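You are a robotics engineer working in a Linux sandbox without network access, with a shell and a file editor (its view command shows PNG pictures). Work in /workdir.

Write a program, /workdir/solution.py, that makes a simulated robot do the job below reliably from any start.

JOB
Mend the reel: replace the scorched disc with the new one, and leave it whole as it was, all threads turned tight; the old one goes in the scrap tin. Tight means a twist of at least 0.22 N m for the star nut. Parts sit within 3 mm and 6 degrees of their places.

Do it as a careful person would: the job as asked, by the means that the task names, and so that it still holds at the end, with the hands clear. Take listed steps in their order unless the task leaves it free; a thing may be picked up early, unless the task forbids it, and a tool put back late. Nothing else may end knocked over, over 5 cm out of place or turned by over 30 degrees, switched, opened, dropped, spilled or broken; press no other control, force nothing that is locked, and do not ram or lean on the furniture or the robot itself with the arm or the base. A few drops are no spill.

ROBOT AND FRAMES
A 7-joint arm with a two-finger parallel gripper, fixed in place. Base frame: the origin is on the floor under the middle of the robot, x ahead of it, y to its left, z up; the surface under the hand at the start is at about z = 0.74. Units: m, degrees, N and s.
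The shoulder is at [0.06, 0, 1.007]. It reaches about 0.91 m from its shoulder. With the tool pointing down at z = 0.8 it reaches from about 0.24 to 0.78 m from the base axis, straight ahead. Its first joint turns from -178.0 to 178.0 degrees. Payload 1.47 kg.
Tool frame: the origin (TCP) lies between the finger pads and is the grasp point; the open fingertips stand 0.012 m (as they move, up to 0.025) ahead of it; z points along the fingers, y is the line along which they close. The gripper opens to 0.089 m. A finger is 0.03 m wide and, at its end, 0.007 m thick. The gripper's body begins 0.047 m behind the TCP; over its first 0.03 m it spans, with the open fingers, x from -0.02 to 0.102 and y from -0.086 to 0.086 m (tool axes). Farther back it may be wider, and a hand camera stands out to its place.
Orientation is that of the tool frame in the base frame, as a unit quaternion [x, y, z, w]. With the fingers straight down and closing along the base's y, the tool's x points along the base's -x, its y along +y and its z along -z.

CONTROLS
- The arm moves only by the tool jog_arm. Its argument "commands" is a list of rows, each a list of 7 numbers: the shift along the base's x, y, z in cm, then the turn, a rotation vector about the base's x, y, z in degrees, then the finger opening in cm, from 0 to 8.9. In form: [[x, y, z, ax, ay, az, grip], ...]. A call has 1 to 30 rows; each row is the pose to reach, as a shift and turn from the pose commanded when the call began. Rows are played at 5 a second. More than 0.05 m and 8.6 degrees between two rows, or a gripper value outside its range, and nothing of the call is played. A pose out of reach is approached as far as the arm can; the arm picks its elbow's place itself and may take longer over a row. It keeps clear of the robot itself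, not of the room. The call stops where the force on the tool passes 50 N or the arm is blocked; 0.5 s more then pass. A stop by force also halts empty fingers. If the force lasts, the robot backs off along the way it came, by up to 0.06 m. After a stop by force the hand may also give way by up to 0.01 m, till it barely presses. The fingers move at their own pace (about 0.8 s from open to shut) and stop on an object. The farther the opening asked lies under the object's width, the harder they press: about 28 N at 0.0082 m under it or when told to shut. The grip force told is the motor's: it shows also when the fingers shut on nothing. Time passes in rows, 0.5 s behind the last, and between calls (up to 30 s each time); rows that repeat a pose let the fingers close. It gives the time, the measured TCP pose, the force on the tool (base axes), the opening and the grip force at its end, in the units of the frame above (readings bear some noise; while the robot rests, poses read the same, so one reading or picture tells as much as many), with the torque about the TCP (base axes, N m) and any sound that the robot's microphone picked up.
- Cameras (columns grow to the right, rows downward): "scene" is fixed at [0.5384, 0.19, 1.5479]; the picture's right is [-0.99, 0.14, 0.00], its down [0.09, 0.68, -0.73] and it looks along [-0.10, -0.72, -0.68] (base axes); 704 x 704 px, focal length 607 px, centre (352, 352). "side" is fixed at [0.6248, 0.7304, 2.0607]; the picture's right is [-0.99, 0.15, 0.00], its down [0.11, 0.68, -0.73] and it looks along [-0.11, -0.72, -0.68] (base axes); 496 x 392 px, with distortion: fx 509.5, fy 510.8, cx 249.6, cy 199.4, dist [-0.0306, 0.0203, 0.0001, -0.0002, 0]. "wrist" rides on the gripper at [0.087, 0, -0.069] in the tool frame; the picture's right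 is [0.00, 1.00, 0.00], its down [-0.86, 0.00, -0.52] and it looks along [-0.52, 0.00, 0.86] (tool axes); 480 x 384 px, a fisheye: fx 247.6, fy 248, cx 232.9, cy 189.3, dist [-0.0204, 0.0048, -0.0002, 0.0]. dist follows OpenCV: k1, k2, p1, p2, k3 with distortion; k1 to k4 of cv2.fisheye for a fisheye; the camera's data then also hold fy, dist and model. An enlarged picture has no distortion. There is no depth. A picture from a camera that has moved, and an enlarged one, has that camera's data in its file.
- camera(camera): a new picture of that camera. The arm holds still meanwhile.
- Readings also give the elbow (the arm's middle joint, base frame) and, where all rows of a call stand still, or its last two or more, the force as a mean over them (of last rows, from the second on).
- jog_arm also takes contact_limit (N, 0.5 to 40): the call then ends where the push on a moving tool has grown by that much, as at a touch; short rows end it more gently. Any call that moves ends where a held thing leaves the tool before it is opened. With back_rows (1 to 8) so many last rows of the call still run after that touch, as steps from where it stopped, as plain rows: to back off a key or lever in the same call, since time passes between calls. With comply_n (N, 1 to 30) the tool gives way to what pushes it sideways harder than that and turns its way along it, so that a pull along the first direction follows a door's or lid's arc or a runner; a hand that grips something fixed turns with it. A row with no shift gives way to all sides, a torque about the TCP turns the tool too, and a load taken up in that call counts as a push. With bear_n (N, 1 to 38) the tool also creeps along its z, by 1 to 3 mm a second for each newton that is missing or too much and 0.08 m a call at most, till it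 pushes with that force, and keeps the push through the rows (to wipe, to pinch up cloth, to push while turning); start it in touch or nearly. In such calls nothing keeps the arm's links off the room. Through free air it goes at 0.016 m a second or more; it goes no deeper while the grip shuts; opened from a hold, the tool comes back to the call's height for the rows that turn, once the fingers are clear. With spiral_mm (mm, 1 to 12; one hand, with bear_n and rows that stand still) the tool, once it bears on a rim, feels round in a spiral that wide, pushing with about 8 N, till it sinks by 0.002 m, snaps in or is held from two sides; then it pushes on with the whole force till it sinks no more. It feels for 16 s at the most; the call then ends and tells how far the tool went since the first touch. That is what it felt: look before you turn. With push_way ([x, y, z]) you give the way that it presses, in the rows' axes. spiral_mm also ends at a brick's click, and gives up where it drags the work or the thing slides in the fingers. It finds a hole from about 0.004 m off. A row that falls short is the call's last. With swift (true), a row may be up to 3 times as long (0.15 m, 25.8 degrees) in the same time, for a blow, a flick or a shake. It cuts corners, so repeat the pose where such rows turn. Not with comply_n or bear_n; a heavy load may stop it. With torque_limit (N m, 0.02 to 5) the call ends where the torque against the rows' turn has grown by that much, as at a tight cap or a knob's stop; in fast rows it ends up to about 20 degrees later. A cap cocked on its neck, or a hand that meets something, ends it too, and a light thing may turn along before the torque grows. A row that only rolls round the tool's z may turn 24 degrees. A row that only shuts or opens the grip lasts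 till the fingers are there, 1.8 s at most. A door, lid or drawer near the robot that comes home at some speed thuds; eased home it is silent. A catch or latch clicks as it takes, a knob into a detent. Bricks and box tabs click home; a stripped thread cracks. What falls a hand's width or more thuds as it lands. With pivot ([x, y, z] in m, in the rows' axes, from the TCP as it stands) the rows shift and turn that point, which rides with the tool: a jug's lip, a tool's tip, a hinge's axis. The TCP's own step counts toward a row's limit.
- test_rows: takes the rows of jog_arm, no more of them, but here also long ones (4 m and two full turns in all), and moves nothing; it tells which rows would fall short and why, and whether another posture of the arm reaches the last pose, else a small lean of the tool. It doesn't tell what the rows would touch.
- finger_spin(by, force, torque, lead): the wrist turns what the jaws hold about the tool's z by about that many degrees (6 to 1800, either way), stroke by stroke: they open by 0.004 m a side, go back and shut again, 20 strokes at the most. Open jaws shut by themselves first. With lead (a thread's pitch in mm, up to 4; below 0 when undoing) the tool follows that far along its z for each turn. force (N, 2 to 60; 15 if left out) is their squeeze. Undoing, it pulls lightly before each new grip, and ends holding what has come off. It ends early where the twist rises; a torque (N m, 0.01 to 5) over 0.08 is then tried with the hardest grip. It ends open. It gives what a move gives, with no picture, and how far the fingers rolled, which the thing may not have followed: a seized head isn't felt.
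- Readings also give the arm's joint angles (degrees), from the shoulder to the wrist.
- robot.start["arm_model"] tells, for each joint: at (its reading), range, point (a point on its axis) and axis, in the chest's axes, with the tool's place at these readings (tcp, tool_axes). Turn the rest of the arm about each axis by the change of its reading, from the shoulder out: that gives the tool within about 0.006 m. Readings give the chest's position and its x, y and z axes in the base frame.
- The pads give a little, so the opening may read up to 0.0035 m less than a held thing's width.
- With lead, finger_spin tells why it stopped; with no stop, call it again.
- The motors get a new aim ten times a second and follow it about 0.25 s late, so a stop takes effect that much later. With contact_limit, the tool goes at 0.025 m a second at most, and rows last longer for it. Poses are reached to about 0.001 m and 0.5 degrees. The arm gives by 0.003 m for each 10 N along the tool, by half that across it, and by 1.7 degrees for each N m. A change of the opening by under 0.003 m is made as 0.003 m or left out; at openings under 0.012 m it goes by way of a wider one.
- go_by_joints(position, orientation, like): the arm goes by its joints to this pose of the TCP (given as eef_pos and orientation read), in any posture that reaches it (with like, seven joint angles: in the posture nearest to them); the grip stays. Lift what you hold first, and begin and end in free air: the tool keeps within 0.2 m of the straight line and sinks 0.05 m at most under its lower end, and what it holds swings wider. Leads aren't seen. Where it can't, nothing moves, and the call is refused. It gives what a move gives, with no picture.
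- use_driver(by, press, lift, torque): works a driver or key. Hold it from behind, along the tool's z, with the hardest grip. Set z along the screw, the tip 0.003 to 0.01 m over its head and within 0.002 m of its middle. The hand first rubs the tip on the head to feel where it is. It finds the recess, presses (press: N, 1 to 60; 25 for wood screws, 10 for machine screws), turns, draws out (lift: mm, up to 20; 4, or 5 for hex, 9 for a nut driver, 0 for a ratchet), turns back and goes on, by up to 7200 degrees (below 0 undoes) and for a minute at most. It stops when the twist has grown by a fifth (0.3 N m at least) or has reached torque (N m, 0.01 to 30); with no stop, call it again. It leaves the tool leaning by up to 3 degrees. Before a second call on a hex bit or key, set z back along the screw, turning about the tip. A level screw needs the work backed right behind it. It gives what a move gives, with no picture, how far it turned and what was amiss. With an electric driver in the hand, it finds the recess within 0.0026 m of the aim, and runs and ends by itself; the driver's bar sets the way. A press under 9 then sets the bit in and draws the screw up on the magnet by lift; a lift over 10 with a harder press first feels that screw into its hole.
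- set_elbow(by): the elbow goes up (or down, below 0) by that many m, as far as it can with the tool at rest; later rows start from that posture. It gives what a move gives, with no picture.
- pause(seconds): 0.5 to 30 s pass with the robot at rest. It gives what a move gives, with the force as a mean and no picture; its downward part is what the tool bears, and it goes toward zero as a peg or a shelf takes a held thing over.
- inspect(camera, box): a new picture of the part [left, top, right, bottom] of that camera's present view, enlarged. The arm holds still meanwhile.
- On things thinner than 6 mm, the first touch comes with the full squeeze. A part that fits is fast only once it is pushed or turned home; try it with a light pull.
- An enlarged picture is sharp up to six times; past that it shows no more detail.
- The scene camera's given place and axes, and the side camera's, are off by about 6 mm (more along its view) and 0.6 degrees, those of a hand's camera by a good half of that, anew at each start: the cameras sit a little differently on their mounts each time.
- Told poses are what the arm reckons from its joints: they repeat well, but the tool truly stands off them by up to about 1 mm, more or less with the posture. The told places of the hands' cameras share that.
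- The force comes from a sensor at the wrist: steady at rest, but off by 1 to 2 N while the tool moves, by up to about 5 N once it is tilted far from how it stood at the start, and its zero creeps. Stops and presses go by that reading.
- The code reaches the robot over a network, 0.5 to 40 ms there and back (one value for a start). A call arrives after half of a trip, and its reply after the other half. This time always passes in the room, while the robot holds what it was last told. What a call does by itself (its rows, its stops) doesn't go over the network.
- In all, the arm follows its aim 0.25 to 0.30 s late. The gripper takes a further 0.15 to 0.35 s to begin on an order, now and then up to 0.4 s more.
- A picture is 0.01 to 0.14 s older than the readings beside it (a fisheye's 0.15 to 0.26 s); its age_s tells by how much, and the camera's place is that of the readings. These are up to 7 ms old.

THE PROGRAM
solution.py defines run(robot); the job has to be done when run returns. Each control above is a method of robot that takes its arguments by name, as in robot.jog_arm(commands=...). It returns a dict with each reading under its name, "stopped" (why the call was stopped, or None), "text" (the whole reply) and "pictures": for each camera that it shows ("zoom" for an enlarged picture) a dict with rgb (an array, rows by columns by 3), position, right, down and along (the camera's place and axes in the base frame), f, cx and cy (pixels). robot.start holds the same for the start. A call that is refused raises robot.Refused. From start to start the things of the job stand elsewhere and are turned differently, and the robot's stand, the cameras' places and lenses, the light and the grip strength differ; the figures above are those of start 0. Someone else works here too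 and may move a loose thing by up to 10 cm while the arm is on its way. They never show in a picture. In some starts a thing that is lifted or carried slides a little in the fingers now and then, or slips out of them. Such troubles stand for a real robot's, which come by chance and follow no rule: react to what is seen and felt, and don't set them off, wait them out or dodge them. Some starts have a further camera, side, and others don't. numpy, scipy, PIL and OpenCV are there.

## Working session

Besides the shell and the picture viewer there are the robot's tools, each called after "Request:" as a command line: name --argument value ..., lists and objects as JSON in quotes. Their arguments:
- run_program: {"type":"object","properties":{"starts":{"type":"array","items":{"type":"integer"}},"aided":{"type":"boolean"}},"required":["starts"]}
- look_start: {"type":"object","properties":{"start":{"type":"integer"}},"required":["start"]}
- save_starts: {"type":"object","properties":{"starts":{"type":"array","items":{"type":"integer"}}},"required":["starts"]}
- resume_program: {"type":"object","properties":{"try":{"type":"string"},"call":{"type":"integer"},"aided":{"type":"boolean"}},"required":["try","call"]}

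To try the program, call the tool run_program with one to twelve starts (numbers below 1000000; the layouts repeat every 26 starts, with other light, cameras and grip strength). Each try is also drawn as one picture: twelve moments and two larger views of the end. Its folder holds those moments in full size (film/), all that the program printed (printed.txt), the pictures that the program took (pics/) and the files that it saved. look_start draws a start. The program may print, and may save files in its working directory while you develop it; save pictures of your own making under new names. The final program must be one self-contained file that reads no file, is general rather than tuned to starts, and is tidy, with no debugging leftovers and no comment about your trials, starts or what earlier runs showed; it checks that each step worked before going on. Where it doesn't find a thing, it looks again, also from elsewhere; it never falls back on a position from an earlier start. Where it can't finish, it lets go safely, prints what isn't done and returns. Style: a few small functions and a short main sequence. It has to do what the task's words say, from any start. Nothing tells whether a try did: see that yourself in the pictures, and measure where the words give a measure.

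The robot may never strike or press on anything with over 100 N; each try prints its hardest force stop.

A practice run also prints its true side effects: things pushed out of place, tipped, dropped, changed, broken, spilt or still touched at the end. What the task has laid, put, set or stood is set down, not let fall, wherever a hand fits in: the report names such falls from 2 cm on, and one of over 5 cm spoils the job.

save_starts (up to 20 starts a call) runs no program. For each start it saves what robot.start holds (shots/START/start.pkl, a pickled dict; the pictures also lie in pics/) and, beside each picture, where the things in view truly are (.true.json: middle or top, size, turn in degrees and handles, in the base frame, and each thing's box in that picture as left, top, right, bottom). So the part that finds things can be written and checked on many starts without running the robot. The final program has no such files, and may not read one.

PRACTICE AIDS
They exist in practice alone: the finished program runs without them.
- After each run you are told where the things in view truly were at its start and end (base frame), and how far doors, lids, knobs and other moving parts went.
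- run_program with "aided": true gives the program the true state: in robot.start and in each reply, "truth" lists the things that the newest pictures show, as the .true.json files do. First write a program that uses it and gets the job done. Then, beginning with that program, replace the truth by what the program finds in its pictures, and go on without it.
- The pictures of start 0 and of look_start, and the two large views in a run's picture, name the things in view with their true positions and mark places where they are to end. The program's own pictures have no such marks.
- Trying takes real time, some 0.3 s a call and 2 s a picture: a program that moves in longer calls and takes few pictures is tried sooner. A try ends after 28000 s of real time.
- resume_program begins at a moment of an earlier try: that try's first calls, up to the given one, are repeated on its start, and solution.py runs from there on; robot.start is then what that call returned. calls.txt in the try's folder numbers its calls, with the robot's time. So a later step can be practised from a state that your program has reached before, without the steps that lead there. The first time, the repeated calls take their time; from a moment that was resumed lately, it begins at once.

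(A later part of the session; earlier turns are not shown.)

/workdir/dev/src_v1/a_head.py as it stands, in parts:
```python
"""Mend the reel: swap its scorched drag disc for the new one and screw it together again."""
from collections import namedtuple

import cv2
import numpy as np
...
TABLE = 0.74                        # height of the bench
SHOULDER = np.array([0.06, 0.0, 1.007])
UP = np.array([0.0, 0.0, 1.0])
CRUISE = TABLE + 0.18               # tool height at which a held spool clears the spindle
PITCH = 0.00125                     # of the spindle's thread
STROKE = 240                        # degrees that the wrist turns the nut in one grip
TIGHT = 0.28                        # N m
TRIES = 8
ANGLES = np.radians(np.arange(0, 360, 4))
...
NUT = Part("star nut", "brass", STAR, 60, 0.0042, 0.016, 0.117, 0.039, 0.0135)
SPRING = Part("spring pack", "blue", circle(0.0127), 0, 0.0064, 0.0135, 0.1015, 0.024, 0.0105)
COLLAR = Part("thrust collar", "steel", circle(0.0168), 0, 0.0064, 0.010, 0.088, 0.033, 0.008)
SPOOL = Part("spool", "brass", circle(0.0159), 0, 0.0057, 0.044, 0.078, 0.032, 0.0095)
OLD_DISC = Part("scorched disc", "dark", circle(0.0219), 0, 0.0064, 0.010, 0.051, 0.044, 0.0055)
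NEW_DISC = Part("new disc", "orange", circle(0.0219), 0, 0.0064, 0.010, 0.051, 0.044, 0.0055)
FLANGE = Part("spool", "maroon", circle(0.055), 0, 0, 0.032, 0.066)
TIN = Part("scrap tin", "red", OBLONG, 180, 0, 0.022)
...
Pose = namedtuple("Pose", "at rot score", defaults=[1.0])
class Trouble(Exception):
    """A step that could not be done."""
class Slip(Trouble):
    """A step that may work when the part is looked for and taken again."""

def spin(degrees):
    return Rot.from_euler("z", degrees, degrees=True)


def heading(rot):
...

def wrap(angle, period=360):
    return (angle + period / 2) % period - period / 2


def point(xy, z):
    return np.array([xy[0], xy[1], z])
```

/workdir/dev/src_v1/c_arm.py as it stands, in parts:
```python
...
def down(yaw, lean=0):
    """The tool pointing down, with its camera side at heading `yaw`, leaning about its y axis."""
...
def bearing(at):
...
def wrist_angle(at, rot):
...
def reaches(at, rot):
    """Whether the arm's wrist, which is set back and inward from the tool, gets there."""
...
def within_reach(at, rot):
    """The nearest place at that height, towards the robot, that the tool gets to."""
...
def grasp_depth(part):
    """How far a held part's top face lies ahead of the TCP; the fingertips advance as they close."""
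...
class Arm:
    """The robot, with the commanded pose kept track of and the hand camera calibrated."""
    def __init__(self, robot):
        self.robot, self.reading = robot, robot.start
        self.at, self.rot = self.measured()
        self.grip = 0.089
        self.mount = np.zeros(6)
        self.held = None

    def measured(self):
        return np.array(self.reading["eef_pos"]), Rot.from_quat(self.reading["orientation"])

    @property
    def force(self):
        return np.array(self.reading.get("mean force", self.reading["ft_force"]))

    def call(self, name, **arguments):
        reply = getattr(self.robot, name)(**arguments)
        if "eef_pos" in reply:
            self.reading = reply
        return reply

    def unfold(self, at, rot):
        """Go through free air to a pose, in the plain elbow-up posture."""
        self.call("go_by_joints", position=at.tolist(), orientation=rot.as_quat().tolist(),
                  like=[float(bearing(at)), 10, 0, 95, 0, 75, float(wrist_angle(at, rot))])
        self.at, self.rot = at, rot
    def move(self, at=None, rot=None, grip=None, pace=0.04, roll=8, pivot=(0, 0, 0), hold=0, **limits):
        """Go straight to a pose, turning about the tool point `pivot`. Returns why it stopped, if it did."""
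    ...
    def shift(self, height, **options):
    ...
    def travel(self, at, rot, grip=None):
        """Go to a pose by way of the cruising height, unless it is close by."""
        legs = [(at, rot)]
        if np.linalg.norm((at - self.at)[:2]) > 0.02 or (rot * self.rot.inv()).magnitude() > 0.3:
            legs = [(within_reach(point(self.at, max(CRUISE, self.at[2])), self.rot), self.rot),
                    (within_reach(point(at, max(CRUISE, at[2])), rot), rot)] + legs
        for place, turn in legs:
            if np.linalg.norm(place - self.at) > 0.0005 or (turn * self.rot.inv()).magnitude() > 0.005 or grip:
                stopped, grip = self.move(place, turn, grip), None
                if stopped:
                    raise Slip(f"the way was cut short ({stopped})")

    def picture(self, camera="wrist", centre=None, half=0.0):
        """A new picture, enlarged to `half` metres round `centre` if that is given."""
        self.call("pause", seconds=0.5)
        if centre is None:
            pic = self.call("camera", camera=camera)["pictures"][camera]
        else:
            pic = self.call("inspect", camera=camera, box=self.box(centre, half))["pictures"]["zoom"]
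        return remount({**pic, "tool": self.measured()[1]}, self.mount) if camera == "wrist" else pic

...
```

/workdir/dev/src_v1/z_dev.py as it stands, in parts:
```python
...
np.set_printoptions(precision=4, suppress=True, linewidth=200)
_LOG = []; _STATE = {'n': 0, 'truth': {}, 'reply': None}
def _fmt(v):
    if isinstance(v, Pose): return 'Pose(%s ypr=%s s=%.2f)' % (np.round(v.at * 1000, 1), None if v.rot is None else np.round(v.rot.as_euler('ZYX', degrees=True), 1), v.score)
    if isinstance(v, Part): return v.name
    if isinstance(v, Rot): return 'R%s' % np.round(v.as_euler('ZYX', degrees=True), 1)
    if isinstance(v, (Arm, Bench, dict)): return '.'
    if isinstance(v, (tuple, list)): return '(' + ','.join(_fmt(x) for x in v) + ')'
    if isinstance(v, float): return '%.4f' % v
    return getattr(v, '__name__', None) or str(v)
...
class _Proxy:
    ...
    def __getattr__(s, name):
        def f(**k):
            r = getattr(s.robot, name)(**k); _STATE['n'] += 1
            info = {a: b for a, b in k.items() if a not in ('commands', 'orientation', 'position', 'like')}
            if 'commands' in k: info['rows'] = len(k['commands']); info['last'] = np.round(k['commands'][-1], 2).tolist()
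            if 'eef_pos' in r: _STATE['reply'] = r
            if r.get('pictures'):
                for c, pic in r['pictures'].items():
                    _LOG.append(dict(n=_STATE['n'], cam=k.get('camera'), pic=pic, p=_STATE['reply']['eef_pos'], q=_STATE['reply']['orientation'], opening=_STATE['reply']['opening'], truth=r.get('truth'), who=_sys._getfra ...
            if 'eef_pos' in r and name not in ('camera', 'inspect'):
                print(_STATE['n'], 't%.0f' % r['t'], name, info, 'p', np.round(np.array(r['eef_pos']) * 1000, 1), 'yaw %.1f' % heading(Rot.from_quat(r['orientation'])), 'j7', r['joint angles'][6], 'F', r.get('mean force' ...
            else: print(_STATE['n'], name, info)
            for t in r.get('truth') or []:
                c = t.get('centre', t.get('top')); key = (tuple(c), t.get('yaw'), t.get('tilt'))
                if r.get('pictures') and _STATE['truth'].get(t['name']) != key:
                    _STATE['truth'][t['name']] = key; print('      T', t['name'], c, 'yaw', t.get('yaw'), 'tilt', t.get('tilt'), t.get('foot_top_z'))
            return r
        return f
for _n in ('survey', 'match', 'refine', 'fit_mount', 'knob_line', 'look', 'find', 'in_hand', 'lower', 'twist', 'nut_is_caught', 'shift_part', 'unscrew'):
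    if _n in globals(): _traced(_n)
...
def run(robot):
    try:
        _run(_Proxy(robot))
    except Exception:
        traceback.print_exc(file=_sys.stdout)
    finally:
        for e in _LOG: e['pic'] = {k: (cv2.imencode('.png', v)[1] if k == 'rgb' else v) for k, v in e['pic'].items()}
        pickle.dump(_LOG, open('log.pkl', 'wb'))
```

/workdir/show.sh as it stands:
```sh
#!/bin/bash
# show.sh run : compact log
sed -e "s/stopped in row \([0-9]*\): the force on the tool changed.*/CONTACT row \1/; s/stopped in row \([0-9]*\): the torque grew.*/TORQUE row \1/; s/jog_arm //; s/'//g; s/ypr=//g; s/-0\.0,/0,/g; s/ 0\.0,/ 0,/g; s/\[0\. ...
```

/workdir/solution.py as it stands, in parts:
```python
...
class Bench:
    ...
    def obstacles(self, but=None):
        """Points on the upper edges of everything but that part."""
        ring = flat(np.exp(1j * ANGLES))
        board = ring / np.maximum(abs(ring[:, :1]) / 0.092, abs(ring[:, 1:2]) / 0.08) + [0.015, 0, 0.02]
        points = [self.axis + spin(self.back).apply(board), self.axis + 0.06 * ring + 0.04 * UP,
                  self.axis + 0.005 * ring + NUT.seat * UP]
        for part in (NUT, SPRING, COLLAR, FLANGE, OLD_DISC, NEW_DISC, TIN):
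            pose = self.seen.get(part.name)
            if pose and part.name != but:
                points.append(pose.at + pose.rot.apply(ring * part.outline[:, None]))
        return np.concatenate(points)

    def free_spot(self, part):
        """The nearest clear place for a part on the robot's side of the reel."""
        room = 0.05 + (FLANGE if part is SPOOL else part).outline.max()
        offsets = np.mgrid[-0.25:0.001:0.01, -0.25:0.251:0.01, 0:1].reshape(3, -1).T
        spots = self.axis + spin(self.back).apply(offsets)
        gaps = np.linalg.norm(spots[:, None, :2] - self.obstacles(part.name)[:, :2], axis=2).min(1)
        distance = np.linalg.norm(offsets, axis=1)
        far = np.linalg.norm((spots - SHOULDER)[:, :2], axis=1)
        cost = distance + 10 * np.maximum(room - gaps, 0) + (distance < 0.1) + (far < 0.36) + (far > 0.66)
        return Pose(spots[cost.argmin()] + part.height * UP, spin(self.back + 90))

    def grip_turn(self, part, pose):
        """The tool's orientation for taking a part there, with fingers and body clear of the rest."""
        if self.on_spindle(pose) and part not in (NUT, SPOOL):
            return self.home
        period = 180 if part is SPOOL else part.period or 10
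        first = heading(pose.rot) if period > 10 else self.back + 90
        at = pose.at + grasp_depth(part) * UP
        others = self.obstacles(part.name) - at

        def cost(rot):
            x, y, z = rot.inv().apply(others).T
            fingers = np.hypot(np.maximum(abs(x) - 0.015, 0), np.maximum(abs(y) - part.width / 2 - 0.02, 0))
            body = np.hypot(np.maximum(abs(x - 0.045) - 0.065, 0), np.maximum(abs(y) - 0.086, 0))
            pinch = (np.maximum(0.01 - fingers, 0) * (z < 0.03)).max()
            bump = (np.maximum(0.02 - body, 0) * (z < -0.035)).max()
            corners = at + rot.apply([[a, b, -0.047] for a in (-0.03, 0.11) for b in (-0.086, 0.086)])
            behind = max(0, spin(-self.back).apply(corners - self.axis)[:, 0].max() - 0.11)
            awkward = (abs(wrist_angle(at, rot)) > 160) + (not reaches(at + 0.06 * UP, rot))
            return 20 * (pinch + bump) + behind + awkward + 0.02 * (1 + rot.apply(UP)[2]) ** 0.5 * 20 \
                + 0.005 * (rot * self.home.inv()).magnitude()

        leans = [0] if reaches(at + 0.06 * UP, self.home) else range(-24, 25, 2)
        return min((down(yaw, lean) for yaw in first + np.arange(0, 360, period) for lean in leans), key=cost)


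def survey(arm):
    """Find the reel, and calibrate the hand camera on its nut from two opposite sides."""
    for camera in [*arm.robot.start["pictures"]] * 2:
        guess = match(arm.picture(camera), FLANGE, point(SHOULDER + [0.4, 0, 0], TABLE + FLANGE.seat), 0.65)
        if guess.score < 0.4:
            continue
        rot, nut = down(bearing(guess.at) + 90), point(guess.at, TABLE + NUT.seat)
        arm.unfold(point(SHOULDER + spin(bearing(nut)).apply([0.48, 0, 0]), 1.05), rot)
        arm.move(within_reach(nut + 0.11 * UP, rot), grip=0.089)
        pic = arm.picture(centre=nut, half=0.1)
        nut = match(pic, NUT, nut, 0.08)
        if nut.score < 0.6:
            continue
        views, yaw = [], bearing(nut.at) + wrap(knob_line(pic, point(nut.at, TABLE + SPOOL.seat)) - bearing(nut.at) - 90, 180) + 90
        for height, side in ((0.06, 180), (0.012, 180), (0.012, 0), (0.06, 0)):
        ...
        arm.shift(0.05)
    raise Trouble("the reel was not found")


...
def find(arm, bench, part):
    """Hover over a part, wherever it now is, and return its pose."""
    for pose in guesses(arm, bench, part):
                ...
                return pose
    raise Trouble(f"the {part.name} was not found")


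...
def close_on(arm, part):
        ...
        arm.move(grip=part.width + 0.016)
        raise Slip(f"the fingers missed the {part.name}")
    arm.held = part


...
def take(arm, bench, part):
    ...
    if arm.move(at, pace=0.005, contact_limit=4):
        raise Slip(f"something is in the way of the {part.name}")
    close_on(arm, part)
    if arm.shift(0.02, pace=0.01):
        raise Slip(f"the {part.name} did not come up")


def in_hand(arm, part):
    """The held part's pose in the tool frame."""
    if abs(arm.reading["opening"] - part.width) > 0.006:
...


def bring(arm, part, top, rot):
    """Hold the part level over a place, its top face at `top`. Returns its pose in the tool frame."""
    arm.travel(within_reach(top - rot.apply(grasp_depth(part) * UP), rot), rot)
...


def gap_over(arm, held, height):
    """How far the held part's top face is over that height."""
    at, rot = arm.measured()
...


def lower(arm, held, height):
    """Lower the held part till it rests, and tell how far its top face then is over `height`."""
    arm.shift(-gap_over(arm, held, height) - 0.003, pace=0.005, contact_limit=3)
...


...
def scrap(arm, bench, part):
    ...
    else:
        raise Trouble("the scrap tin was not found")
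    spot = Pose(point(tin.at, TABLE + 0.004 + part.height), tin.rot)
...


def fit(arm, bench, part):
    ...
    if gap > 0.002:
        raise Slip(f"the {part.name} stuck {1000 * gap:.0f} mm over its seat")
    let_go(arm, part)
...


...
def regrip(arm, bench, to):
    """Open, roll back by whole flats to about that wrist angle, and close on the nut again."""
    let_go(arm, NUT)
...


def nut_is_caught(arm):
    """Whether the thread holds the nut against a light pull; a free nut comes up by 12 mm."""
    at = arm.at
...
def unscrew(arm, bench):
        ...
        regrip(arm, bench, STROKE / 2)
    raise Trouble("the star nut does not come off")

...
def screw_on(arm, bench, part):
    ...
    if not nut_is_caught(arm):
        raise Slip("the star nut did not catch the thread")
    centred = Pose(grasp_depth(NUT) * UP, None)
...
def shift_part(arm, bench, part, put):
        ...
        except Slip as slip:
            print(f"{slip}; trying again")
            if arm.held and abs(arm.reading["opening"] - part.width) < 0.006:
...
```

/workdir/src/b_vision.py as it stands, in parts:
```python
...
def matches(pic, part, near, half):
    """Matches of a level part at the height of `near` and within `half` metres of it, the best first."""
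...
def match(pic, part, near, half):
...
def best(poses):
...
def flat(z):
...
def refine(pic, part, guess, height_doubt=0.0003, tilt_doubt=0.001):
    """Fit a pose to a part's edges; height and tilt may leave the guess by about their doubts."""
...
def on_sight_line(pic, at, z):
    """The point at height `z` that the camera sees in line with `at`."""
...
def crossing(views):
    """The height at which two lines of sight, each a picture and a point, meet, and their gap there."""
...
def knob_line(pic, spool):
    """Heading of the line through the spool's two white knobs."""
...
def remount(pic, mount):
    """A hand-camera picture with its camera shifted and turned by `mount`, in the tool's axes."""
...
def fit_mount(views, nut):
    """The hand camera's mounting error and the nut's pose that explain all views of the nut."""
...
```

```bash
cd /workdir; python3 - <<'E'
p='/workdir/src/a_head.py'; s=open(p).read()
s=s.replace('''CRUISE = TABLE + 0.18               # tool height at which a held spool clears the spindle
''','''CRUISE = TABLE + 0.165              # tool height at which the fingers and a small part clear the reel
''')
s=s.replace('''from collections import namedtuple
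''','''from collections import namedtuple
from itertools import islice
''')
s=s.replace('''def wrap(angle''','''def slant(rot):
    """How far a part is out of level, in degrees."""
    return np.degrees(np.arccos(min(1.0, rot.apply(UP)[2])))


def wrap(angle''')
s=s.replace('''def point(xy, z):
    return np.array([xy[0], xy[1], z])
''','''def point(xy, z):
    return np.array([xy[0], xy[1], z])


def apart(a, b):
    """Distance as seen from above."""
    return np.linalg.norm((a - b)[..., :2], axis=-1)
''')
open(p,'w').write(s)

p='/workdir/src/c_arm.py'; s=open(p).read()
s=s.replace('''            self.reading = reply
        return reply
''','''            self.reading = reply
        if self.held and self.reading["opening"] < self.held.width - 0.005:
            part, self.held = self.held, None
            self.at, self.rot = self.measured()
            raise Drop(f"the {part.name} left the fingers")
        return reply
''')
s=s.replace('''        legs = [(at, rot)]
        if np.linalg.norm((at - self.at)[:2]) > 0.02 or (rot * self.rot.inv()).magnitude() > 0.3:
            legs = [(within_reach(point(self.at, max(CRUISE, self.at[2])), self.rot), self.rot),
                    (within_reach(point(at, max(CRUISE, at[2])), rot), rot)] + legs
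        for place, turn in legs:
''','''        legs = [(at, rot)]
        if apart(at, self.at) > 0.02 or (rot * self.rot.inv()).magnitude() > 0.3:
            height = CRUISE + 0.03 * (self.held is SPOOL)
            legs = [(point(self.at, max(height, self.at[2])), self.rot), (point(at, max(height, at[2])), rot)] + legs
        for place, turn in legs:
            place = within_reach(place, turn)
''')
open(p,'w').write(s)
p='/workdir/src/a_head.py'; s=open(p).read()
s=s.replace('''def spin(degrees)''','''class Drop(Slip):
    """The held part has fallen out of the fingers."""


def spin(degrees)''')
open(p,'w').write(s)
E
cat > src/d_job.py <<'E'


# ---------------------------------------------------------------- the bench

class Bench:
    """Where the reel stands, and where each loose thing was last seen."""

    def __init__(self, nut, knobs):
        self.axis = point(nut.at, TABLE)
        self.back = bearing(nut.at) + wrap(knobs + 90 - bearing(nut.at), 180)
        self.home = down(self.back + 90)
        self.seen = {part.name: self.seat(part) for part in (SPRING, COLLAR, SPOOL, OLD_DISC)}
        self.seen[NUT.name] = nut
        self.blocked = []

    def seat(self, part):
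        return Pose(self.axis + part.seat * UP, spin(self.back + 90))

    def on_spindle(self, pose):
        return apart(pose.at, self.axis) < 0.005

    def lowest(self, part, pose):
        """The height of a part's top face when it rests at that place with no other part in its way."""
        return TABLE + (part.seat if self.on_spindle(pose) else part.height)

    def open_to_hand(self, at):
        """Whether a place is in reach and clear of the leaflet behind the reel."""
        behind, beside, _ = spin(-self.back).apply(at - self.axis)
        return 0.25 < apart(at, SHOULDER) < 0.9 and (behind < 0.13 or abs(beside) > 0.17)

    def obstacles(self, but):
        """Points on the upper edges of everything but that part."""
        ring = flat(np.exp(1j * ANGLES))
        board = ring / np.maximum(abs(ring[:, :1]) / 0.092, abs(ring[:, 1:2]) / 0.08) + [0.015, 0, 0.02]
        points = [self.axis + spin(self.back).apply(board), self.axis + 0.06 * ring + 0.032 * UP,
                  self.axis + 0.005 * ring + NUT.seat * UP]
        for part in (NUT, SPRING, COLLAR, FLANGE, OLD_DISC, NEW_DISC, TIN):
            pose = self.seen.get(part.name)
            if pose and part.name != but.name:
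                points.append(pose.at + pose.rot.apply(ring * part.outline[:, None]))
        return np.concatenate(points)

    def free_spot(self, part):
        """The nearest clear place for a part on the robot's side of the reel."""
        room = 0.05 + (FLANGE if part is SPOOL else part).outline.max()
        offsets = np.mgrid[-0.25:0.001:0.01, -0.25:0.251:0.01, 0:1].reshape(3, -1).T
        spots = self.axis + spin(self.back).apply(offsets)
        gaps = apart(spots[:, None], np.vstack([self.obstacles(part), *self.blocked])).min(1)
        distance, far = apart(spots, self.axis), apart(spots, SHOULDER)
        cost = distance + 10 * np.maximum(room - gaps, 0) + (distance < 0.1) + (far < 0.36) + (far > 0.66)
        return Pose(spots[cost.argmin()] + part.height * UP, spin(self.back + 90))

    def grip_turn(self, part, pose):
        """The tool's orientation for taking a part there, with fingers and body clear of the rest."""
        period = 180 if part is SPOOL else part.period or 10
        first = heading(pose.rot) if period > 10 else self.back + 90
        turns = [down(yaw) for yaw in first + np.arange(0, 360, period)]
        if self.on_spindle(pose):
            return min(turns, key=lambda rot: (rot * self.home.inv()).magnitude())
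        at = pose.at + grasp_depth(part) * UP
        others = self.obstacles(part) - at

        def cost(rot):
            x, y, z = rot.inv().apply(others).T
            fingers = np.hypot(np.maximum(abs(x) - 0.015, 0), np.maximum(abs(y) - part.width / 2 - 0.02, 0))
            body = np.hypot(np.maximum(abs(x - 0.045) - 0.065, 0), np.maximum(abs(y) - 0.086, 0))
            pinch = (np.maximum(0.01 - fingers, 0) * (z < 0.03)).max()
            bump = (np.maximum(0.02 - body, 0) * (z < -0.035)).max()
            corners = at + rot.apply([[a, b, -0.047] for a in (-0.03, 0.11) for b in (-0.086, 0.086)])
            behind = max(0, spin(-self.back).apply(corners - self.axis)[:, 0].max() - 0.11)
            awkward = (abs(wrist_angle(at, rot)) > 160) + (not reaches(at + 0.05 * UP, rot))
            unusual = 0.005 * (180 - slant(rot) + (rot * self.home.inv()).magnitude())
            return 20 * (pinch + bump) + behind + awkward + unusual

        leans = [0] if reaches(at + 0.05 * UP, self.home) else range(-24, 25, 2)
        return min((down(heading(rot), lean) for rot in turns for lean in leans), key=cost)


# ---------------------------------------------------------------- finding

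def over_bench(arm, towards):
    """Bring the hand high over the bench at that bearing."""
    arm.unfold(point(SHOULDER + spin(towards).apply([0.48, 0, 0]), 1.05), down(towards + 90))


def reel_guesses(arm):
    """Places where the cameras show something like the spool, with the arm in one place after another."""
    for towards in (None, 0, -45, 45):
        if towards is not None:
            over_bench(arm, towards)
        middle = point(SHOULDER + [0.4, 0, 0], TABLE + FLANGE.seat)
        found = [match(arm.picture(camera), FLANGE, middle, 0.65) for camera in arm.cameras]
        yield from (pose.at for pose in sorted(found, key=lambda pose: -pose.score)
                    if pose.score > 0.4 and 0.4 < apart(pose.at, SHOULDER) < 0.8)


def survey(arm):
    """Find the reel, and calibrate the hand camera on its nut from two opposite sides."""
    for guess in reel_guesses(arm):
        over_bench(arm, bearing(guess))
        arm.move(within_reach(point(guess, TABLE + 0.23), arm.rot), grip=0.089)
        pic = arm.picture(centre=point(guess, TABLE + NUT.seat), half=0.1)
        nut = match(pic, NUT, point(guess, TABLE + NUT.seat), 0.08)
        if nut.score < 0.6:
            continue
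        spool = point(nut.at, TABLE + SPOOL.seat)
        views, home = [], Bench(nut, knob_line(pic, spool)).home
        for height, side in ((0.06, 180), (0.012, 180), (0.012, 0), (0.06, 0)):
            arm.move(nut.at + height * UP, spin(side) * home, roll=20 if len(views) == 2 else 8)
            views.append(arm.picture(centre=nut.at, half=0.05))
        mount, nut = fit_mount(views, refine(pic, NUT, nut))
        if nut.score > 0.5:
            arm.mount = mount
            return Bench(nut, knob_line(remount(views[-1], mount), point(nut.at, TABLE + SPOOL.seat)))
        arm.shift(0.05)
    raise Trouble("the reel was not found")


def glance(bench, pics, parts):
    """Note where these pictures show these things on the bench."""
    for part in parts:
        pose = best(match(pic, part, bench.axis + part.height * UP, 0.5) for pic in pics)
        if pose.score > 0.7 and bench.open_to_hand(pose.at):
            bench.seen[part.name] = pose


def guesses(arm, bench, part):
    """Places to look for a thing: where it was last, then what the cameras show from several sides."""
    if part.name in bench.seen:
        yield bench.seen[part.name]
    last = bench.seen.get(part.name, bench.seat(part)).at
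    around = [bench.axis + spin(bench.back).apply([-0.1, beside, 0]) for beside in (-0.25, 0, 0.25)]
    for place, side in [(last, 90), (last, -90)] + [(place, side) for place in around for side in (90, -90)]:
        arm.travel(point(place, TABLE + 0.28), down(bearing(place) + side), None if arm.held else 0.089)
        for camera in arm.cameras:
            pic = arm.picture(camera)
            found = [pose for lift in (0.005, 0.06)
                     for pose in islice(matches(pic, part, point(place, TABLE + part.height + lift), 0.35), 4)
                     if pose.score > 0.55 and bench.open_to_hand(pose.at)]
            yield from sorted(found, key=lambda pose: -pose.score)[:2]


def sightings(arm, bench, part):
    """Hover over each guess in turn; where the thing is in sight, yield the picture and its rough pose."""
    for guess in guesses(arm, bench, part):
        rot = bench.grip_turn(arm.held or part, guess)
        arm.travel(point(guess.at, max(guess.at[2] + 0.11, CRUISE)), rot, None if arm.held else 0.089)
        pic = arm.picture(centre=guess.at, half=0.11)
        heights = TABLE + part.height + np.arange(0, 0.005 if part is TIN else 0.12, 0.01)
        pose = best(match(pic, part, point(guess.at, z), 0.08) for z in heights)
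        if pose.score > 0.5 and bench.open_to_hand(pose.at):
            yield pic, turned(pic, part, pose)


def turned(pic, part, pose):
    """The pose with the spool's turn read from its knobs."""
    if part is not SPOOL:
        return pose
    return pose._replace(rot=spin(knob_line(pic, pose.at) - heading(pose.rot)) * pose.rot)


def close_look(arm, bench, part, far, rough):
    """A part's exact pose from a far picture and a new near one; None if they disagree."""
    rough = refine(far, part, rough, 0.005)
    arm.travel(rough.at + 0.05 * UP, bench.grip_turn(part, rough), part.width + 0.02)
    near = arm.picture(centre=rough.at, half=0.05)
    pose = best(match(near, part, on_sight_line(far, rough.at, rough.at[2] + dz), 0.01)
                for dz in np.arange(-0.02, 0.021, 0.005))
    pose = refine(near, part, pose, 0.005)
    height, gap = crossing([(far, rough.at), (near, pose.at)])
    lowest = bench.lowest(part, pose._replace(at=on_sight_line(near, pose.at, height)))
    pose = match(near, part, on_sight_line(near, pose.at, lowest if height < lowest + 0.003 else height), 0.003)
    if gap > 0.002 or height < lowest - 0.005 or pose.score < 0.5:
        return None
    return turned(near, part, refine(near, part, pose))


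def find(arm, bench, part):
    """Hover over a part, wherever it now is, and return its pose."""
    for far, rough in sightings(arm, bench, part):
        pose = close_look(arm, bench, part, far, rough)
        if pose:
            bench.seen[part.name] = pose
            return pose
    raise Trouble(f"the {part.name} was not found")


def find_tin(arm, bench):
    for _, pose in sightings(arm, bench, TIN):
        bench.seen[TIN.name] = pose
        return pose
    raise Trouble("the scrap tin was not found")


# ---------------------------------------------------------------- handling

def close_on(arm, part):
    arm.move(grip=part.width - 0.01, hold=1)
    if abs(arm.reading["opening"] - part.width) > 0.004:
        let_go(arm, part)
        raise Slip(f"the fingers missed the {part.name}")
    arm.held = part


def let_go(arm, part):
    arm.held = None
    arm.move(grip=part.width + 0.016)


def take(arm, bench, part):
    """Find a part, grip it and lift it free."""
    pose = find(arm, bench, part)
    if bench.on_spindle(pose):
        pose = pose._replace(at=point(bench.axis, pose.at[2]))
    rot = bench.grip_turn(part, pose)
    at = pose.at - rot.apply(grasp_depth(part) * UP)
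    arm.travel(at + 0.03 * UP, rot, part.width + 0.016)
    if arm.move(at, pace=0.005, contact_limit=4):
        raise Slip(f"something is in the way of the {part.name}")
    close_on(arm, part)
    if part is NUT and bench.on_spindle(pose):
        unscrew(arm, bench)
    elif arm.shift(0.02, pace=0.005, contact_limit=12):
        arm.move(at)
        let_go(arm, part)
        raise Slip(f"the {part.name} did not come up")


def in_hand(arm, part):
    """The held part's pose in the tool frame."""
    at, rot = arm.measured()
    top = at + rot.apply(grasp_depth(part) * UP)
    pic = arm.picture(centre=top, half=0.048 if part is SPOOL else part.outline.max() + 0.012)
    guess = match(pic, part, top, 0.015)
    pose = refine(pic, part, guess, 0.0005, 0.1)
    if np.linalg.norm(pose.at - top) > 0.0012:
        pose = refine(pic, part, guess, 0.005, 0.2)
    pose = turned(pic, part, pose)
    at, rot = arm.measured()
    return Pose(rot.inv().apply(pose.at - at), rot.inv() * pose.rot, pose.score)


def bring(arm, part, top, rot):
    """Hold the part level over a place, its top face at `top`. Returns its pose in the tool frame."""
    arm.travel(top - rot.apply(grasp_depth(part) * UP), rot)
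    held = in_hand(arm, part)
    if slant(rot * held.rot) > 2:
        rot = Rot.align_vectors([UP], [(rot * held.rot).apply(UP)])[0] * rot
    if part is SPOOL:
        rot = spin(wrap(heading(rot) - heading(rot * held.rot), 180)) * rot
    arm.move(top - rot.apply(held.at), rot)
    return held


def gap_over(arm, held, height):
    """How far the held part's top face is over that height."""
    at, rot = arm.measured()
    return (at + rot.apply(held.at))[2] - height


def lower(arm, held, height):
    """Lower the held part till it rests, and tell how far its top face then is over `height`."""
    arm.shift(-gap_over(arm, held, height) - 0.008, pace=0.005, contact_limit=3)
    return gap_over(arm, held, height)


def lay(arm, bench, part, spot, rot):
    """Set the held part down on a spot, and return where it is then seen."""
    held = bring(arm, part, spot.at + 0.03 * UP, rot)
    if lower(arm, held, spot.at[2]) > 0.007:
        bench.blocked.append(spot.at)
        raise Slip(f"the {part.name} came down on something")
    return leave(arm, bench, part, spot)


def leave(arm, bench, part, place):
    """Let go of a part that rests at its place, and return where it is then seen."""
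    let_go(arm, part)
    bench.seen[part.name] = place._replace(rot=spin(heading(arm.rot)))
    arm.travel(point(arm.at, max(CRUISE, arm.at[2] + 0.04)), arm.rot)
    return find(arm, bench, part)


def park(arm, bench, part):
    if bench.on_spindle(lay(arm, bench, part, bench.free_spot(part), bench.home)):
        raise Slip(f"the {part.name} is still on the spindle")


def scrap(arm, bench, part):
    spot = Pose(point(find_tin(arm, bench).at, TABLE + TIN_FLOOR + part.height), spin(0))
    pose = lay(arm, bench, part, spot, bench.grip_turn(part, spot))
    tin = find_tin(arm, bench)
    if (abs(tin.rot.inv().apply(pose.at - tin.at)[:2]) > [0.045, 0.03]).any() or pose.at[2] > spot.at[2] + 0.006:
        raise Slip(f"the {part.name} is not in the tin")


def check_seat(bench, part, pose):
    seat = bench.seat(part)
    askew = part is SPOOL and abs(wrap(heading(pose.rot) - heading(seat.rot), 180)) > 4
    if np.linalg.norm(pose.at - seat.at) > 0.003 or askew:
        raise Slip(f"the {part.name} does not sit in its place")


def fit(arm, bench, part):
    """Put the held part over the spindle and down to its seat, feeling for the way where it catches."""
    seat = bench.seat(part)
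    held = bring(arm, part, bench.axis + (NUT.seat + part.height + 0.008) * UP, bench.home)
    gap = lower(arm, held, seat.at[2])
    for _ in range(3):
        if gap > 0.002:
            arm.move(hold=1, bear_n=5, spiral_mm=3)
            gap = lower(arm, held, seat.at[2])
    if gap > 0.006:
        raise Slip(f"the {part.name} stuck {1000 * gap:.0f} mm over its seat")
    check_seat(bench, part, leave(arm, bench, part, seat))


# ---------------------------------------------------------------- the thread

def turn_nut(arm, to, middle=grasp_depth(NUT) * UP, **options):
    """Turn the nut about its `middle` in the tool frame to a wrist angle, following the thread."""
    turn = wrist_angle(arm.at, arm.rot) - to
    rot = spin(turn) * arm.rot
    at = arm.at + arm.rot.apply(middle) - rot.apply(middle) + turn / 360 * PITCH * UP
    return arm.move(at, rot, pivot=middle, **options)


def regrip(arm, bench, to):
    """Open, roll back by whole flats to about that wrist angle, and close on the nut again."""
    let_go(arm, NUT)
    turn = 60 * np.round((wrist_angle(arm.at, arm.rot) - to) / 60)
    arm.move(point(bench.axis, arm.at[2]), down(heading(arm.rot) + turn), roll=20)
    close_on(arm, NUT)


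def nut_is_caught(arm):
    """Whether the thread holds the nut against a light pull; a free nut comes up by 12 mm."""
    at = arm.at
    caught = bool(arm.shift(0.012, pace=0.002, contact_limit=4))
    if caught:
        arm.move(at)
    return caught


def unscrew(arm, bench):
    for _ in range(16):
        if not nut_is_caught(arm):
            return
        regrip(arm, bench, STROKE / 2)
        turn_nut(arm, -STROKE / 2, roll=20)
    let_go(arm, NUT)
    raise Trouble("the star nut does not come off")


def twist(arm):
    return np.mean([arm.call("pause", seconds=0.5)["torque"][2] for _ in range(4)])


def tighten(arm, zero):
    """Turn the nut on in small steps while the wrist can; tell whether it then holds the twist asked."""
    while wrist_angle(arm.at, arm.rot) < STROKE / 2 + 20:
        turn_nut(arm, wrist_angle(arm.at, arm.rot) + 4)
        if arm.reading["torque"][2] - zero > 1.3 * TIGHT:
            if twist(arm) - zero > TIGHT or arm.reading["opening"] > NUT.width + 0.0015:
                return True
    return False


def screw_on(arm, bench, part):
    rot = down(bearing(bench.axis) + STROKE / 2)
    held = bring(arm, part, bench.axis + (NUT.seat + NUT.height + 0.008) * UP, rot)
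    if np.linalg.norm(held.at[:2]) > 0.0015 or 180 - slant(held.rot) > 4:
        raise Slip("the star nut sits askew in the fingers")
    zero = twist(arm)
    arm.shift(-0.025, pace=0.002, contact_limit=3)
    turn_nut(arm, STROKE / 2, held.at, roll=12)
    if not nut_is_caught(arm):
        raise Slip("the star nut did not catch the thread")
    bench.seen[NUT.name] = bench.seat(NUT)
    for _ in range(16):
        regrip(arm, bench, -STROKE / 2)
        if turn_nut(arm, STROKE / 2, roll=15, torque_limit=0.15) and tighten(arm, zero):
            return check_seat(bench, part, leave(arm, bench, part, bench.seat(part)))
    let_go(arm, part)
    raise Trouble("the star nut does not get tight")


# ---------------------------------------------------------------- the job

STEPS = [(NUT, park), (SPRING, park), (COLLAR, park), (SPOOL, park), (OLD_DISC, scrap),
         (NEW_DISC, fit), (SPOOL, fit), (COLLAR, fit), (SPRING, fit), (NUT, screw_on)]


def shift_part(arm, bench, part, put):
    """Take a part and put it somewhere. After a slip, set it down if need be and take it afresh."""
    for _ in range(TRIES):
        try:
            if arm.held and put is not park:
                park(arm, bench, part)
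            if not arm.held:
                take(arm, bench, part)
            return put(arm, bench, part)
        except Slip as slip:
            print(f"{slip}; trying again")
            if isinstance(slip, Drop):
                bench.seen[part.name] = Pose(point(arm.at, TABLE + part.height), spin(heading(arm.rot)))
    raise Trouble(f"the {part.name} could not be put in place")


def withdraw(arm, bench):
    """Set down what is still held, and take the hand clear."""
    try:
        if arm.held:
            park(arm, bench, arm.held)
    except Trouble:
        if arm.held:
            arm.shift(-0.25, pace=0.005, contact_limit=3)
            let_go(arm, arm.held)
    arm.move(within_reach(point(arm.at, TABLE + 0.25), arm.rot))


def run(robot):
    arm, bench, steps = Arm(robot), None, list(STEPS)
    try:
        bench = survey(arm)
        glance(bench, robot.start["pictures"].values(), (TIN, NEW_DISC))
        while steps:
            shift_part(arm, bench, *steps[0])
            steps.pop(0)
        print("The reel is mended, and the scorched disc is in the scrap tin.")
    except (Trouble, robot.Refused) as trouble:
        print(f"Stopped: {trouble}. Not done:", "; ".join(f"{put.__name__} the {part.name}" for part, put in steps))
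    withdraw(arm, bench)
E
python3 - <<'E'
p='/workdir/src/a_head.py'; s=open(p).read()
s=s.replace('''PITCH =''','''TIN_FLOOR = 0.004                   # over the bench
PITCH =''')
open(p,'w').write(s)
p='/workdir/src/c_arm.py'; s=open(p).read()
s=s.replace('''        self.held = None

    def measured''','''        self.held = None
        self.cameras = sorted(robot.start["pictures"], key=lambda camera: camera != "wrist")

    def measured''')
s=s.replace('''    @property
    def force(self):
        return np.array(self.reading.get("mean force", self.reading["ft_force"]))

''','')
open(p,'w').write(s)

p='/workdir/src/z_dev.py'; s=open(p).read()
s=s.replace('''_LOG = [];''','''_OUT = []; _print = print
def print(*a, **k):
    line = ' '.join(str(x) for x in a); _OUT.append(line)
    if 'trying again' in line or line.startswith(('Stopped', 'The reel')): _print(_STATE['n'], line)
_LOG = [];''')
s=s.replace("traceback.print_exc(file=_sys.stdout)","_print(traceback.format_exc()); print(traceback.format_exc())")
s=s.replace('''        pickle.dump(''','''        open('trace.txt', 'w').write('\\n'.join(_OUT) + '\\n')
        pickle.dump(''')
s=s.replace("if r.get('pictures') and _STATE['truth']","if _STATE['truth']")
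s=s.replace("('survey', 'match', 'refine', 'fit_mount', 'knob_line', 'look', 'find', 'in_hand', 'lower', 'twist', 'nut_is_caught', 'shift_part', 'unscrew')","('survey', 'best', 'refine', 'fit_mount', 'knob_line', 'crossing', 'close_look', 'find_tin', 'in_hand', 'lower', 'twist', 'nut_is_caught', 'shift_part')")
s=s.replace("if isinstance(v, float)","if hasattr(v, 'gi_frame'): return '..'\n    if isinstance(v, float)")
open(p,'w').write(s)
E
sed -i 's#\$1/printed.txt#$1/trace.txt#' show.sh; ./build.sh dev
```

```text
(no output)
```

Request:
run_program --starts '[7,10,11]' --aided true

```text
start 7: the program ran to its end; ended at 666 s after 475 calls; force stops 0; side effects: none; picture: runs/016_start7/film.png
truly, at the start (base frame, m): new disc middle [0.597, 0.091, 0.745], turned -71.0 degrees; reel spool middle [0.66, 0.3, 0.802], turned -90.0 degrees; thrust collar middle [0.66, 0.3, 0.823], turned -90.0 degrees; spring pack middle [0.66, 0.3, 0.834], turned -90.0 degrees; star nut middle [0.66, 0.3, 0.849], turned -90.0 degrees; scrap top [0.722, 0.026, 0.744], turned -96.0 degrees
truly, at the end (base frame, m): new disc middle [0.66, 0.3, 0.786], turned -71.0 degrees; reel spool middle [0.66, 0.3, 0.802], turned -90.0 degrees; thrust collar middle [0.66, 0.3, 0.823], turned -110.0 degrees; spring pack middle [0.66, 0.3, 0.834], turned -89.0 degrees; star nut middle [0.66, 0.3, 0.849], turned -19.0 degrees; scorched disc middle [0.721, 0.029, 0.749], turned -21.0 degrees; scrap top [0.722, 0.026, 0.744], turned -96.0 degrees; leaflet middle [0.937, 0.237, 0.873], turned -95.0 degrees; scrap tin middle [0.722, 0.026, 0.751], turned -96.0 degrees
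solution.py:80: RuntimeWarning: invalid value encountered in arccos
  return np.degrees(np.arccos(min(1.0, rot.apply(UP)[2])))
366 the star nut did not catch the thread; trying again
474 The reel is mended, and the scorched disc is in the scrap tin.

start 10: the program ran to its end; ended at 648 s after 459 calls; force stops 0; side effects: none; picture: runs/016_start10/film.png
truly, at the start (base frame, m): new disc middle [0.493, 0.044, 0.745], turned 40.0 degrees; reel spool middle [0.66, 0.2, 0.802], turned -90.0 degrees; thrust collar middle [0.66, 0.2, 0.823], turned -90.0 degrees; spring pack middle [0.66, 0.2, 0.834], turned -90.0 degrees; star nut middle [0.66, 0.2, 0.849], turned -90.0 degrees; scrap top [0.75, -0.017, 0.744], turned 101.0 degrees
truly, at the end (base frame, m): new disc middle [0.66, 0.2, 0.786], turned 37.0 degrees; reel spool middle [0.661, 0.2, 0.802], turned -90.0 degrees; thrust collar middle [0.66, 0.2, 0.823], turned -90.0 degrees; spring pack middle [0.66, 0.201, 0.834], turned 151.0 degrees; star nut middle [0.66, 0.2, 0.849], turned 36.0 degrees; scorched disc middle [0.748, -0.017, 0.749], turned -31.0 degrees; scrap top [0.75, -0.017, 0.744], turned 101.0 degrees; leaflet middle [0.929, 0.307, 0.873], turned -83.0 degrees; scrap tin middle [0.75, -0.017, 0.751], turned 101.0 degrees
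solution.py:80: RuntimeWarning: invalid value encountered in arccos
  return np.degrees(np.arccos(min(1.0, rot.apply(UP)[2])))
458 The reel is mended, and the scorched disc is in the scrap tin.

start 11: the program ran to its end; ended at 649 s after 481 calls; force stops 0; side effects: none; picture: runs/016_start11/film.png
truly, at the start (base frame, m): new disc middle [0.36, -0.437, 0.745], turned -49.0 degrees; reel spool middle [0.538, -0.396, 0.802], turned -135.0 degrees; thrust collar middle [0.538, -0.396, 0.823], turned -135.0 degrees; spring pack middle [0.538, -0.396, 0.834], turned -135.0 degrees; star nut middle [0.538, -0.396, 0.849], turned -135.0 degrees; scrap top [0.398, -0.593, 0.744], turned -46.0 degrees
truly, at the end (base frame, m): new disc middle [0.538, -0.396, 0.786], turned -57.0 degrees; reel spool middle [0.538, -0.396, 0.802], turned -135.0 degrees; thrust collar middle [0.538, -0.396, 0.823], turned -135.0 degrees; spring pack middle [0.538, -0.396, 0.834], turned -134.0 degrees; star nut middle [0.538, -0.396, 0.849], turned -25.0 degrees; scorched disc middle [0.401, -0.593, 0.749], turned -135.0 degrees; scrap top [0.398, -0.593, 0.744], turned -46.0 degrees; leaflet middle [0.79, -0.546, 0.873], turned -151.0 degrees; scrap tin middle [0.398, -0.593, 0.751], turned -46.0 degrees
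solution.py:80: RuntimeWarning: invalid value encountered in arccos
  return np.degrees(np.arccos(min(1.0, rot.apply(UP)[2])))
119 the fingers missed the spring pack; trying again
365 the star nut did not catch the thread; trying again
480 The reel is mended, and the scorched disc is in the scrap tin.
```

```bash
cd /workdir; sed -i 's/np.arccos(min(1.0, rot.apply(UP)\[2\]))/np.arccos(np.clip(rot.apply(UP)[2], -1, 1))/' src/a_head.py; echo "--- 11"; ./show.sh runs/016_start11 190 | awk '/===== shift_part.*spring pack,park/,/trying again/' | grep -v pause;  ./show.sh runs/016_start11 190 | grep -A22 "missed the spring" | grep -v pause | tail -n 21
```

```text
--- 11
===== shift_part (.,.,spring pack,park)
109 t164 {rows: 3, last: [0, 0, 10.78, 0, 0, 0, 8.9]} p [ 430.8 -294.1  905. ] yaw 103.6 j7 -141.5 F [-0.3, 0, -0.2] Tz -0.01 o 0.0889  
110 t166 {rows: 8, last: [10.7, -10.12, 4.65, 0, 0, -57.53, 8.9]} p [ 537.4 -395.9  951.4] yaw 45.8 j7 -83.6 F [0.2, 0, 0.1] Tz 0.0 o 0.0889  
112 inspect {camera: wrist, box: [98, 15, 370, 269]}
   > best (..) -> Pose([ 534.1 -398.6  833.5] [0. 0. 0.] s=0.77)
   > refine (spring pack,Pose([ 534.1 -398.6  833.5] [0. 0. 0.] s=0.77),0.0050) -> Pose([ 531.8 -401.1  830.3] [ 0. -0.  0.] s=0.23)
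113 t170 {rows: 2, last: [-0.55, -0.5, -7.12, 0, 0, 0, 4.4]} p [ 531.3 -400.6  880.5] yaw 45.9 j7 -84.0 F [-0.1, 0.3, 0.2] Tz 0.0 o 0.0439  
115 inspect {camera: wrist, box: [144, 120, 325, 274]}
   > best (..) -> Pose([ 536.5 -396.4  840.3] [0. 0. 0.] s=0.74)
   > refine (spring pack,Pose([ 536.5 -396.4  840.3] [0. 0. 0.] s=0.74),0.0050) -> Pose([ 537.5 -395.7  842.2] [ 0.  0. -0.] s=0.70)
   > crossing (((.,[ 0.5318 -0.4011  0.8303]),(.,[ 0.5375 -0.3957  0.8422]))) -> (0.8335,0.0002)
   > refine (spring pack,Pose([ 533.1 -399.5  833.5] [0. 0. 0.] s=0.61)) -> Pose([ 531.8 -400.4  833.5] [-0. -0. -0.] s=0.37)
   > close_look (spring pack,Pose([ 534.1 -398.6  833.5] [0. 0. 0.] s=0.77)) -> Pose([ 531.8 -400.4  833.5] [-0. -0. -0.] s=0.37)
116 t172 {rows: 1, last: [0.01, 0.08, -0.24, 0, 0, 0, 4.0]} p [ 531.5 -400.7  877.5] yaw 45.9 j7 -84.0 F [-0.1, 0.1, 0.1] Tz 0.0 o 0.04  
117 t174 {contact_limit: 4, rows: 7, last: [0, 0, -3.0, 0, 0, 0, 4.0]} p [ 531.9 -400.2  847.8] yaw 46.1 j7 -83.8 F [-0.1, 0, 0.2] Tz 0.0 o 0.04  
118 t175 {rows: 2, last: [0, 0, 0, 0, 0, 0, 1.4]} p [ 532.  -400.3  847.8] yaw 45.9 j7 -83.8 F [0, -0.07, 0.1] Tz 0.0 o 0.0325  
      T thrust collar [0.537, -0.395, 0.823] yaw -134.0 tilt 0 [0.818, 0.828]
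      T spring pack [0.537, -0.395, 0.835] yaw -135.0 tilt 0 [0.828, 0.841]
119 t177 {rows: 1, last: [0, 0, 0, 0, 0, 0, 4.0]} p [ 532.  -400.3  847.7] yaw 45.9 j7 -83.8 F [-0.09, 0, 0.07] Tz 0.0 o 0.0395  
the fingers missed the spring pack; trying again
the fingers missed the spring pack; trying again
120 t178 {rows: 3, last: [0, 0, 9.56, 0, 0, 0, 8.9]} p [ 531.6 -400.8  943.6] yaw 45.9 j7 -84.4 F [-0.3, 0.3, 0.1] Tz 0.0 o 0.0889  
122 inspect {camera: wrist, box: [97, 14, 369, 268]}
   > best (..) -> Pose([ 536.3 -395.3  843.5] [0. 0. 0.] s=0.76)
   > refine (spring pack,Pose([ 536.3 -395.3  843.5] [0. 0. 0.] s=0.76),0.0050) -> Pose([ 536.5 -396.2  841.3] [-0.  0. -0.] s=0.34)
123 t181 {rows: 2, last: [0.46, 0.41, -5.21, 0, 0, 0, 4.4]} p [ 536.3 -396.1  891.4] yaw 45.9 j7 -83.6 F [-0.4, 0.1, 0.0] Tz 0.0 o 0.0439  
125 inspect {camera: wrist, box: [143, 120, 324, 274]}
   > best (..) -> Pose([ 536.5 -395.6  841.3] [0. 0. 0.] s=0.74)
   > refine (spring pack,Pose([ 536.5 -395.6  841.3] [0. 0. 0.] s=0.74),0.0050) -> Pose([ 537.2 -395.5  842. ] [ 0.  0. -0.] s=0.67)
   > crossing (((.,[ 0.5365 -0.3962  0.8413]),(.,[ 0.5372 -0.3955  0.842 ]))) -> (0.8390,0.0000)
   > refine (spring pack,Pose([ 536.3 -395.1  841.5] [0. 0. 0.] s=0.74)) -> Pose([ 537.  -395.7  841.5] [-0.  0. -0.] s=0.68)
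   > close_look (spring pack,Pose([ 536.3 -395.3  843.5] [0. 0. 0.] s=0.76)) -> Pose([ 537.  -395.7  841.5] [-0.  0. -0.] s=0.68)
126 t184 {rows: 1, last: [0.08, 0.02, -0.54, 0, 0, 0, 4.0]} p [ 537.3 -396.2  886. ] yaw 45.9 j7 -83.5 F [0, 0.3, 0.1] Tz -0.01 o 0.04  
127 t186 {contact_limit: 4, rows: 7, last: [0, 0, -3.0, 0, 0, 0, 4.0]} p [ 537.3 -396.1  856.3] yaw 45.9 j7 -83.4 F [-0.1, 0.2, 0.1] Tz 0.0 o 0.04  
128 t187 {rows: 2, last: [0, 0, 0, 0, 0, 0, 1.4]} p [ 537.3 -396.1  856.2] yaw 45.9 j7 -83.4 F [-0.18, 0.19, 0.13] Tz 0.0 o 0.0237  
      T spring pack [0.538, -0.396, 0.835] yaw -134.0 tilt 0 [0.828, 0.841]
129 t189 {contact_limit: 12, rows: 5, last: [0, 0, 2.0, 0, 0, 0, 1.4]} p [ 537.1 -396.   876.4] yaw 45.9 j7 -83.5 F [-0.2, 0.2, -0.6] Tz -0.01 o 0.0237  
      T spring pack [0.538, -0.396, 0.855] yaw -134.0 tilt 0 [0.848, 0.861]
130 t190 {rows: 1, last: [0, 0, 2.91, 0, 0, 0, 1.4]} p [ 537.7 -395.9  905.5] yaw 45.9 j7 -83.6 F [-0.1, 0.2, -0.1] Tz -0.01 o 0.0237  
      T spring pack [0.538, -0.396, 0.884] yaw -134.0 tilt 0 [0.877, 0.891]
131 t191 {rows: 4, last: [10.44, 10.77, 0, 0, 0, 0, 1.4]} p [ 641.8 -288.1  904.6] yaw 45.9 j7 -69.5 F [-0.1, 0.2, -0.2] Tz -0.01 o 0.0237  
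```

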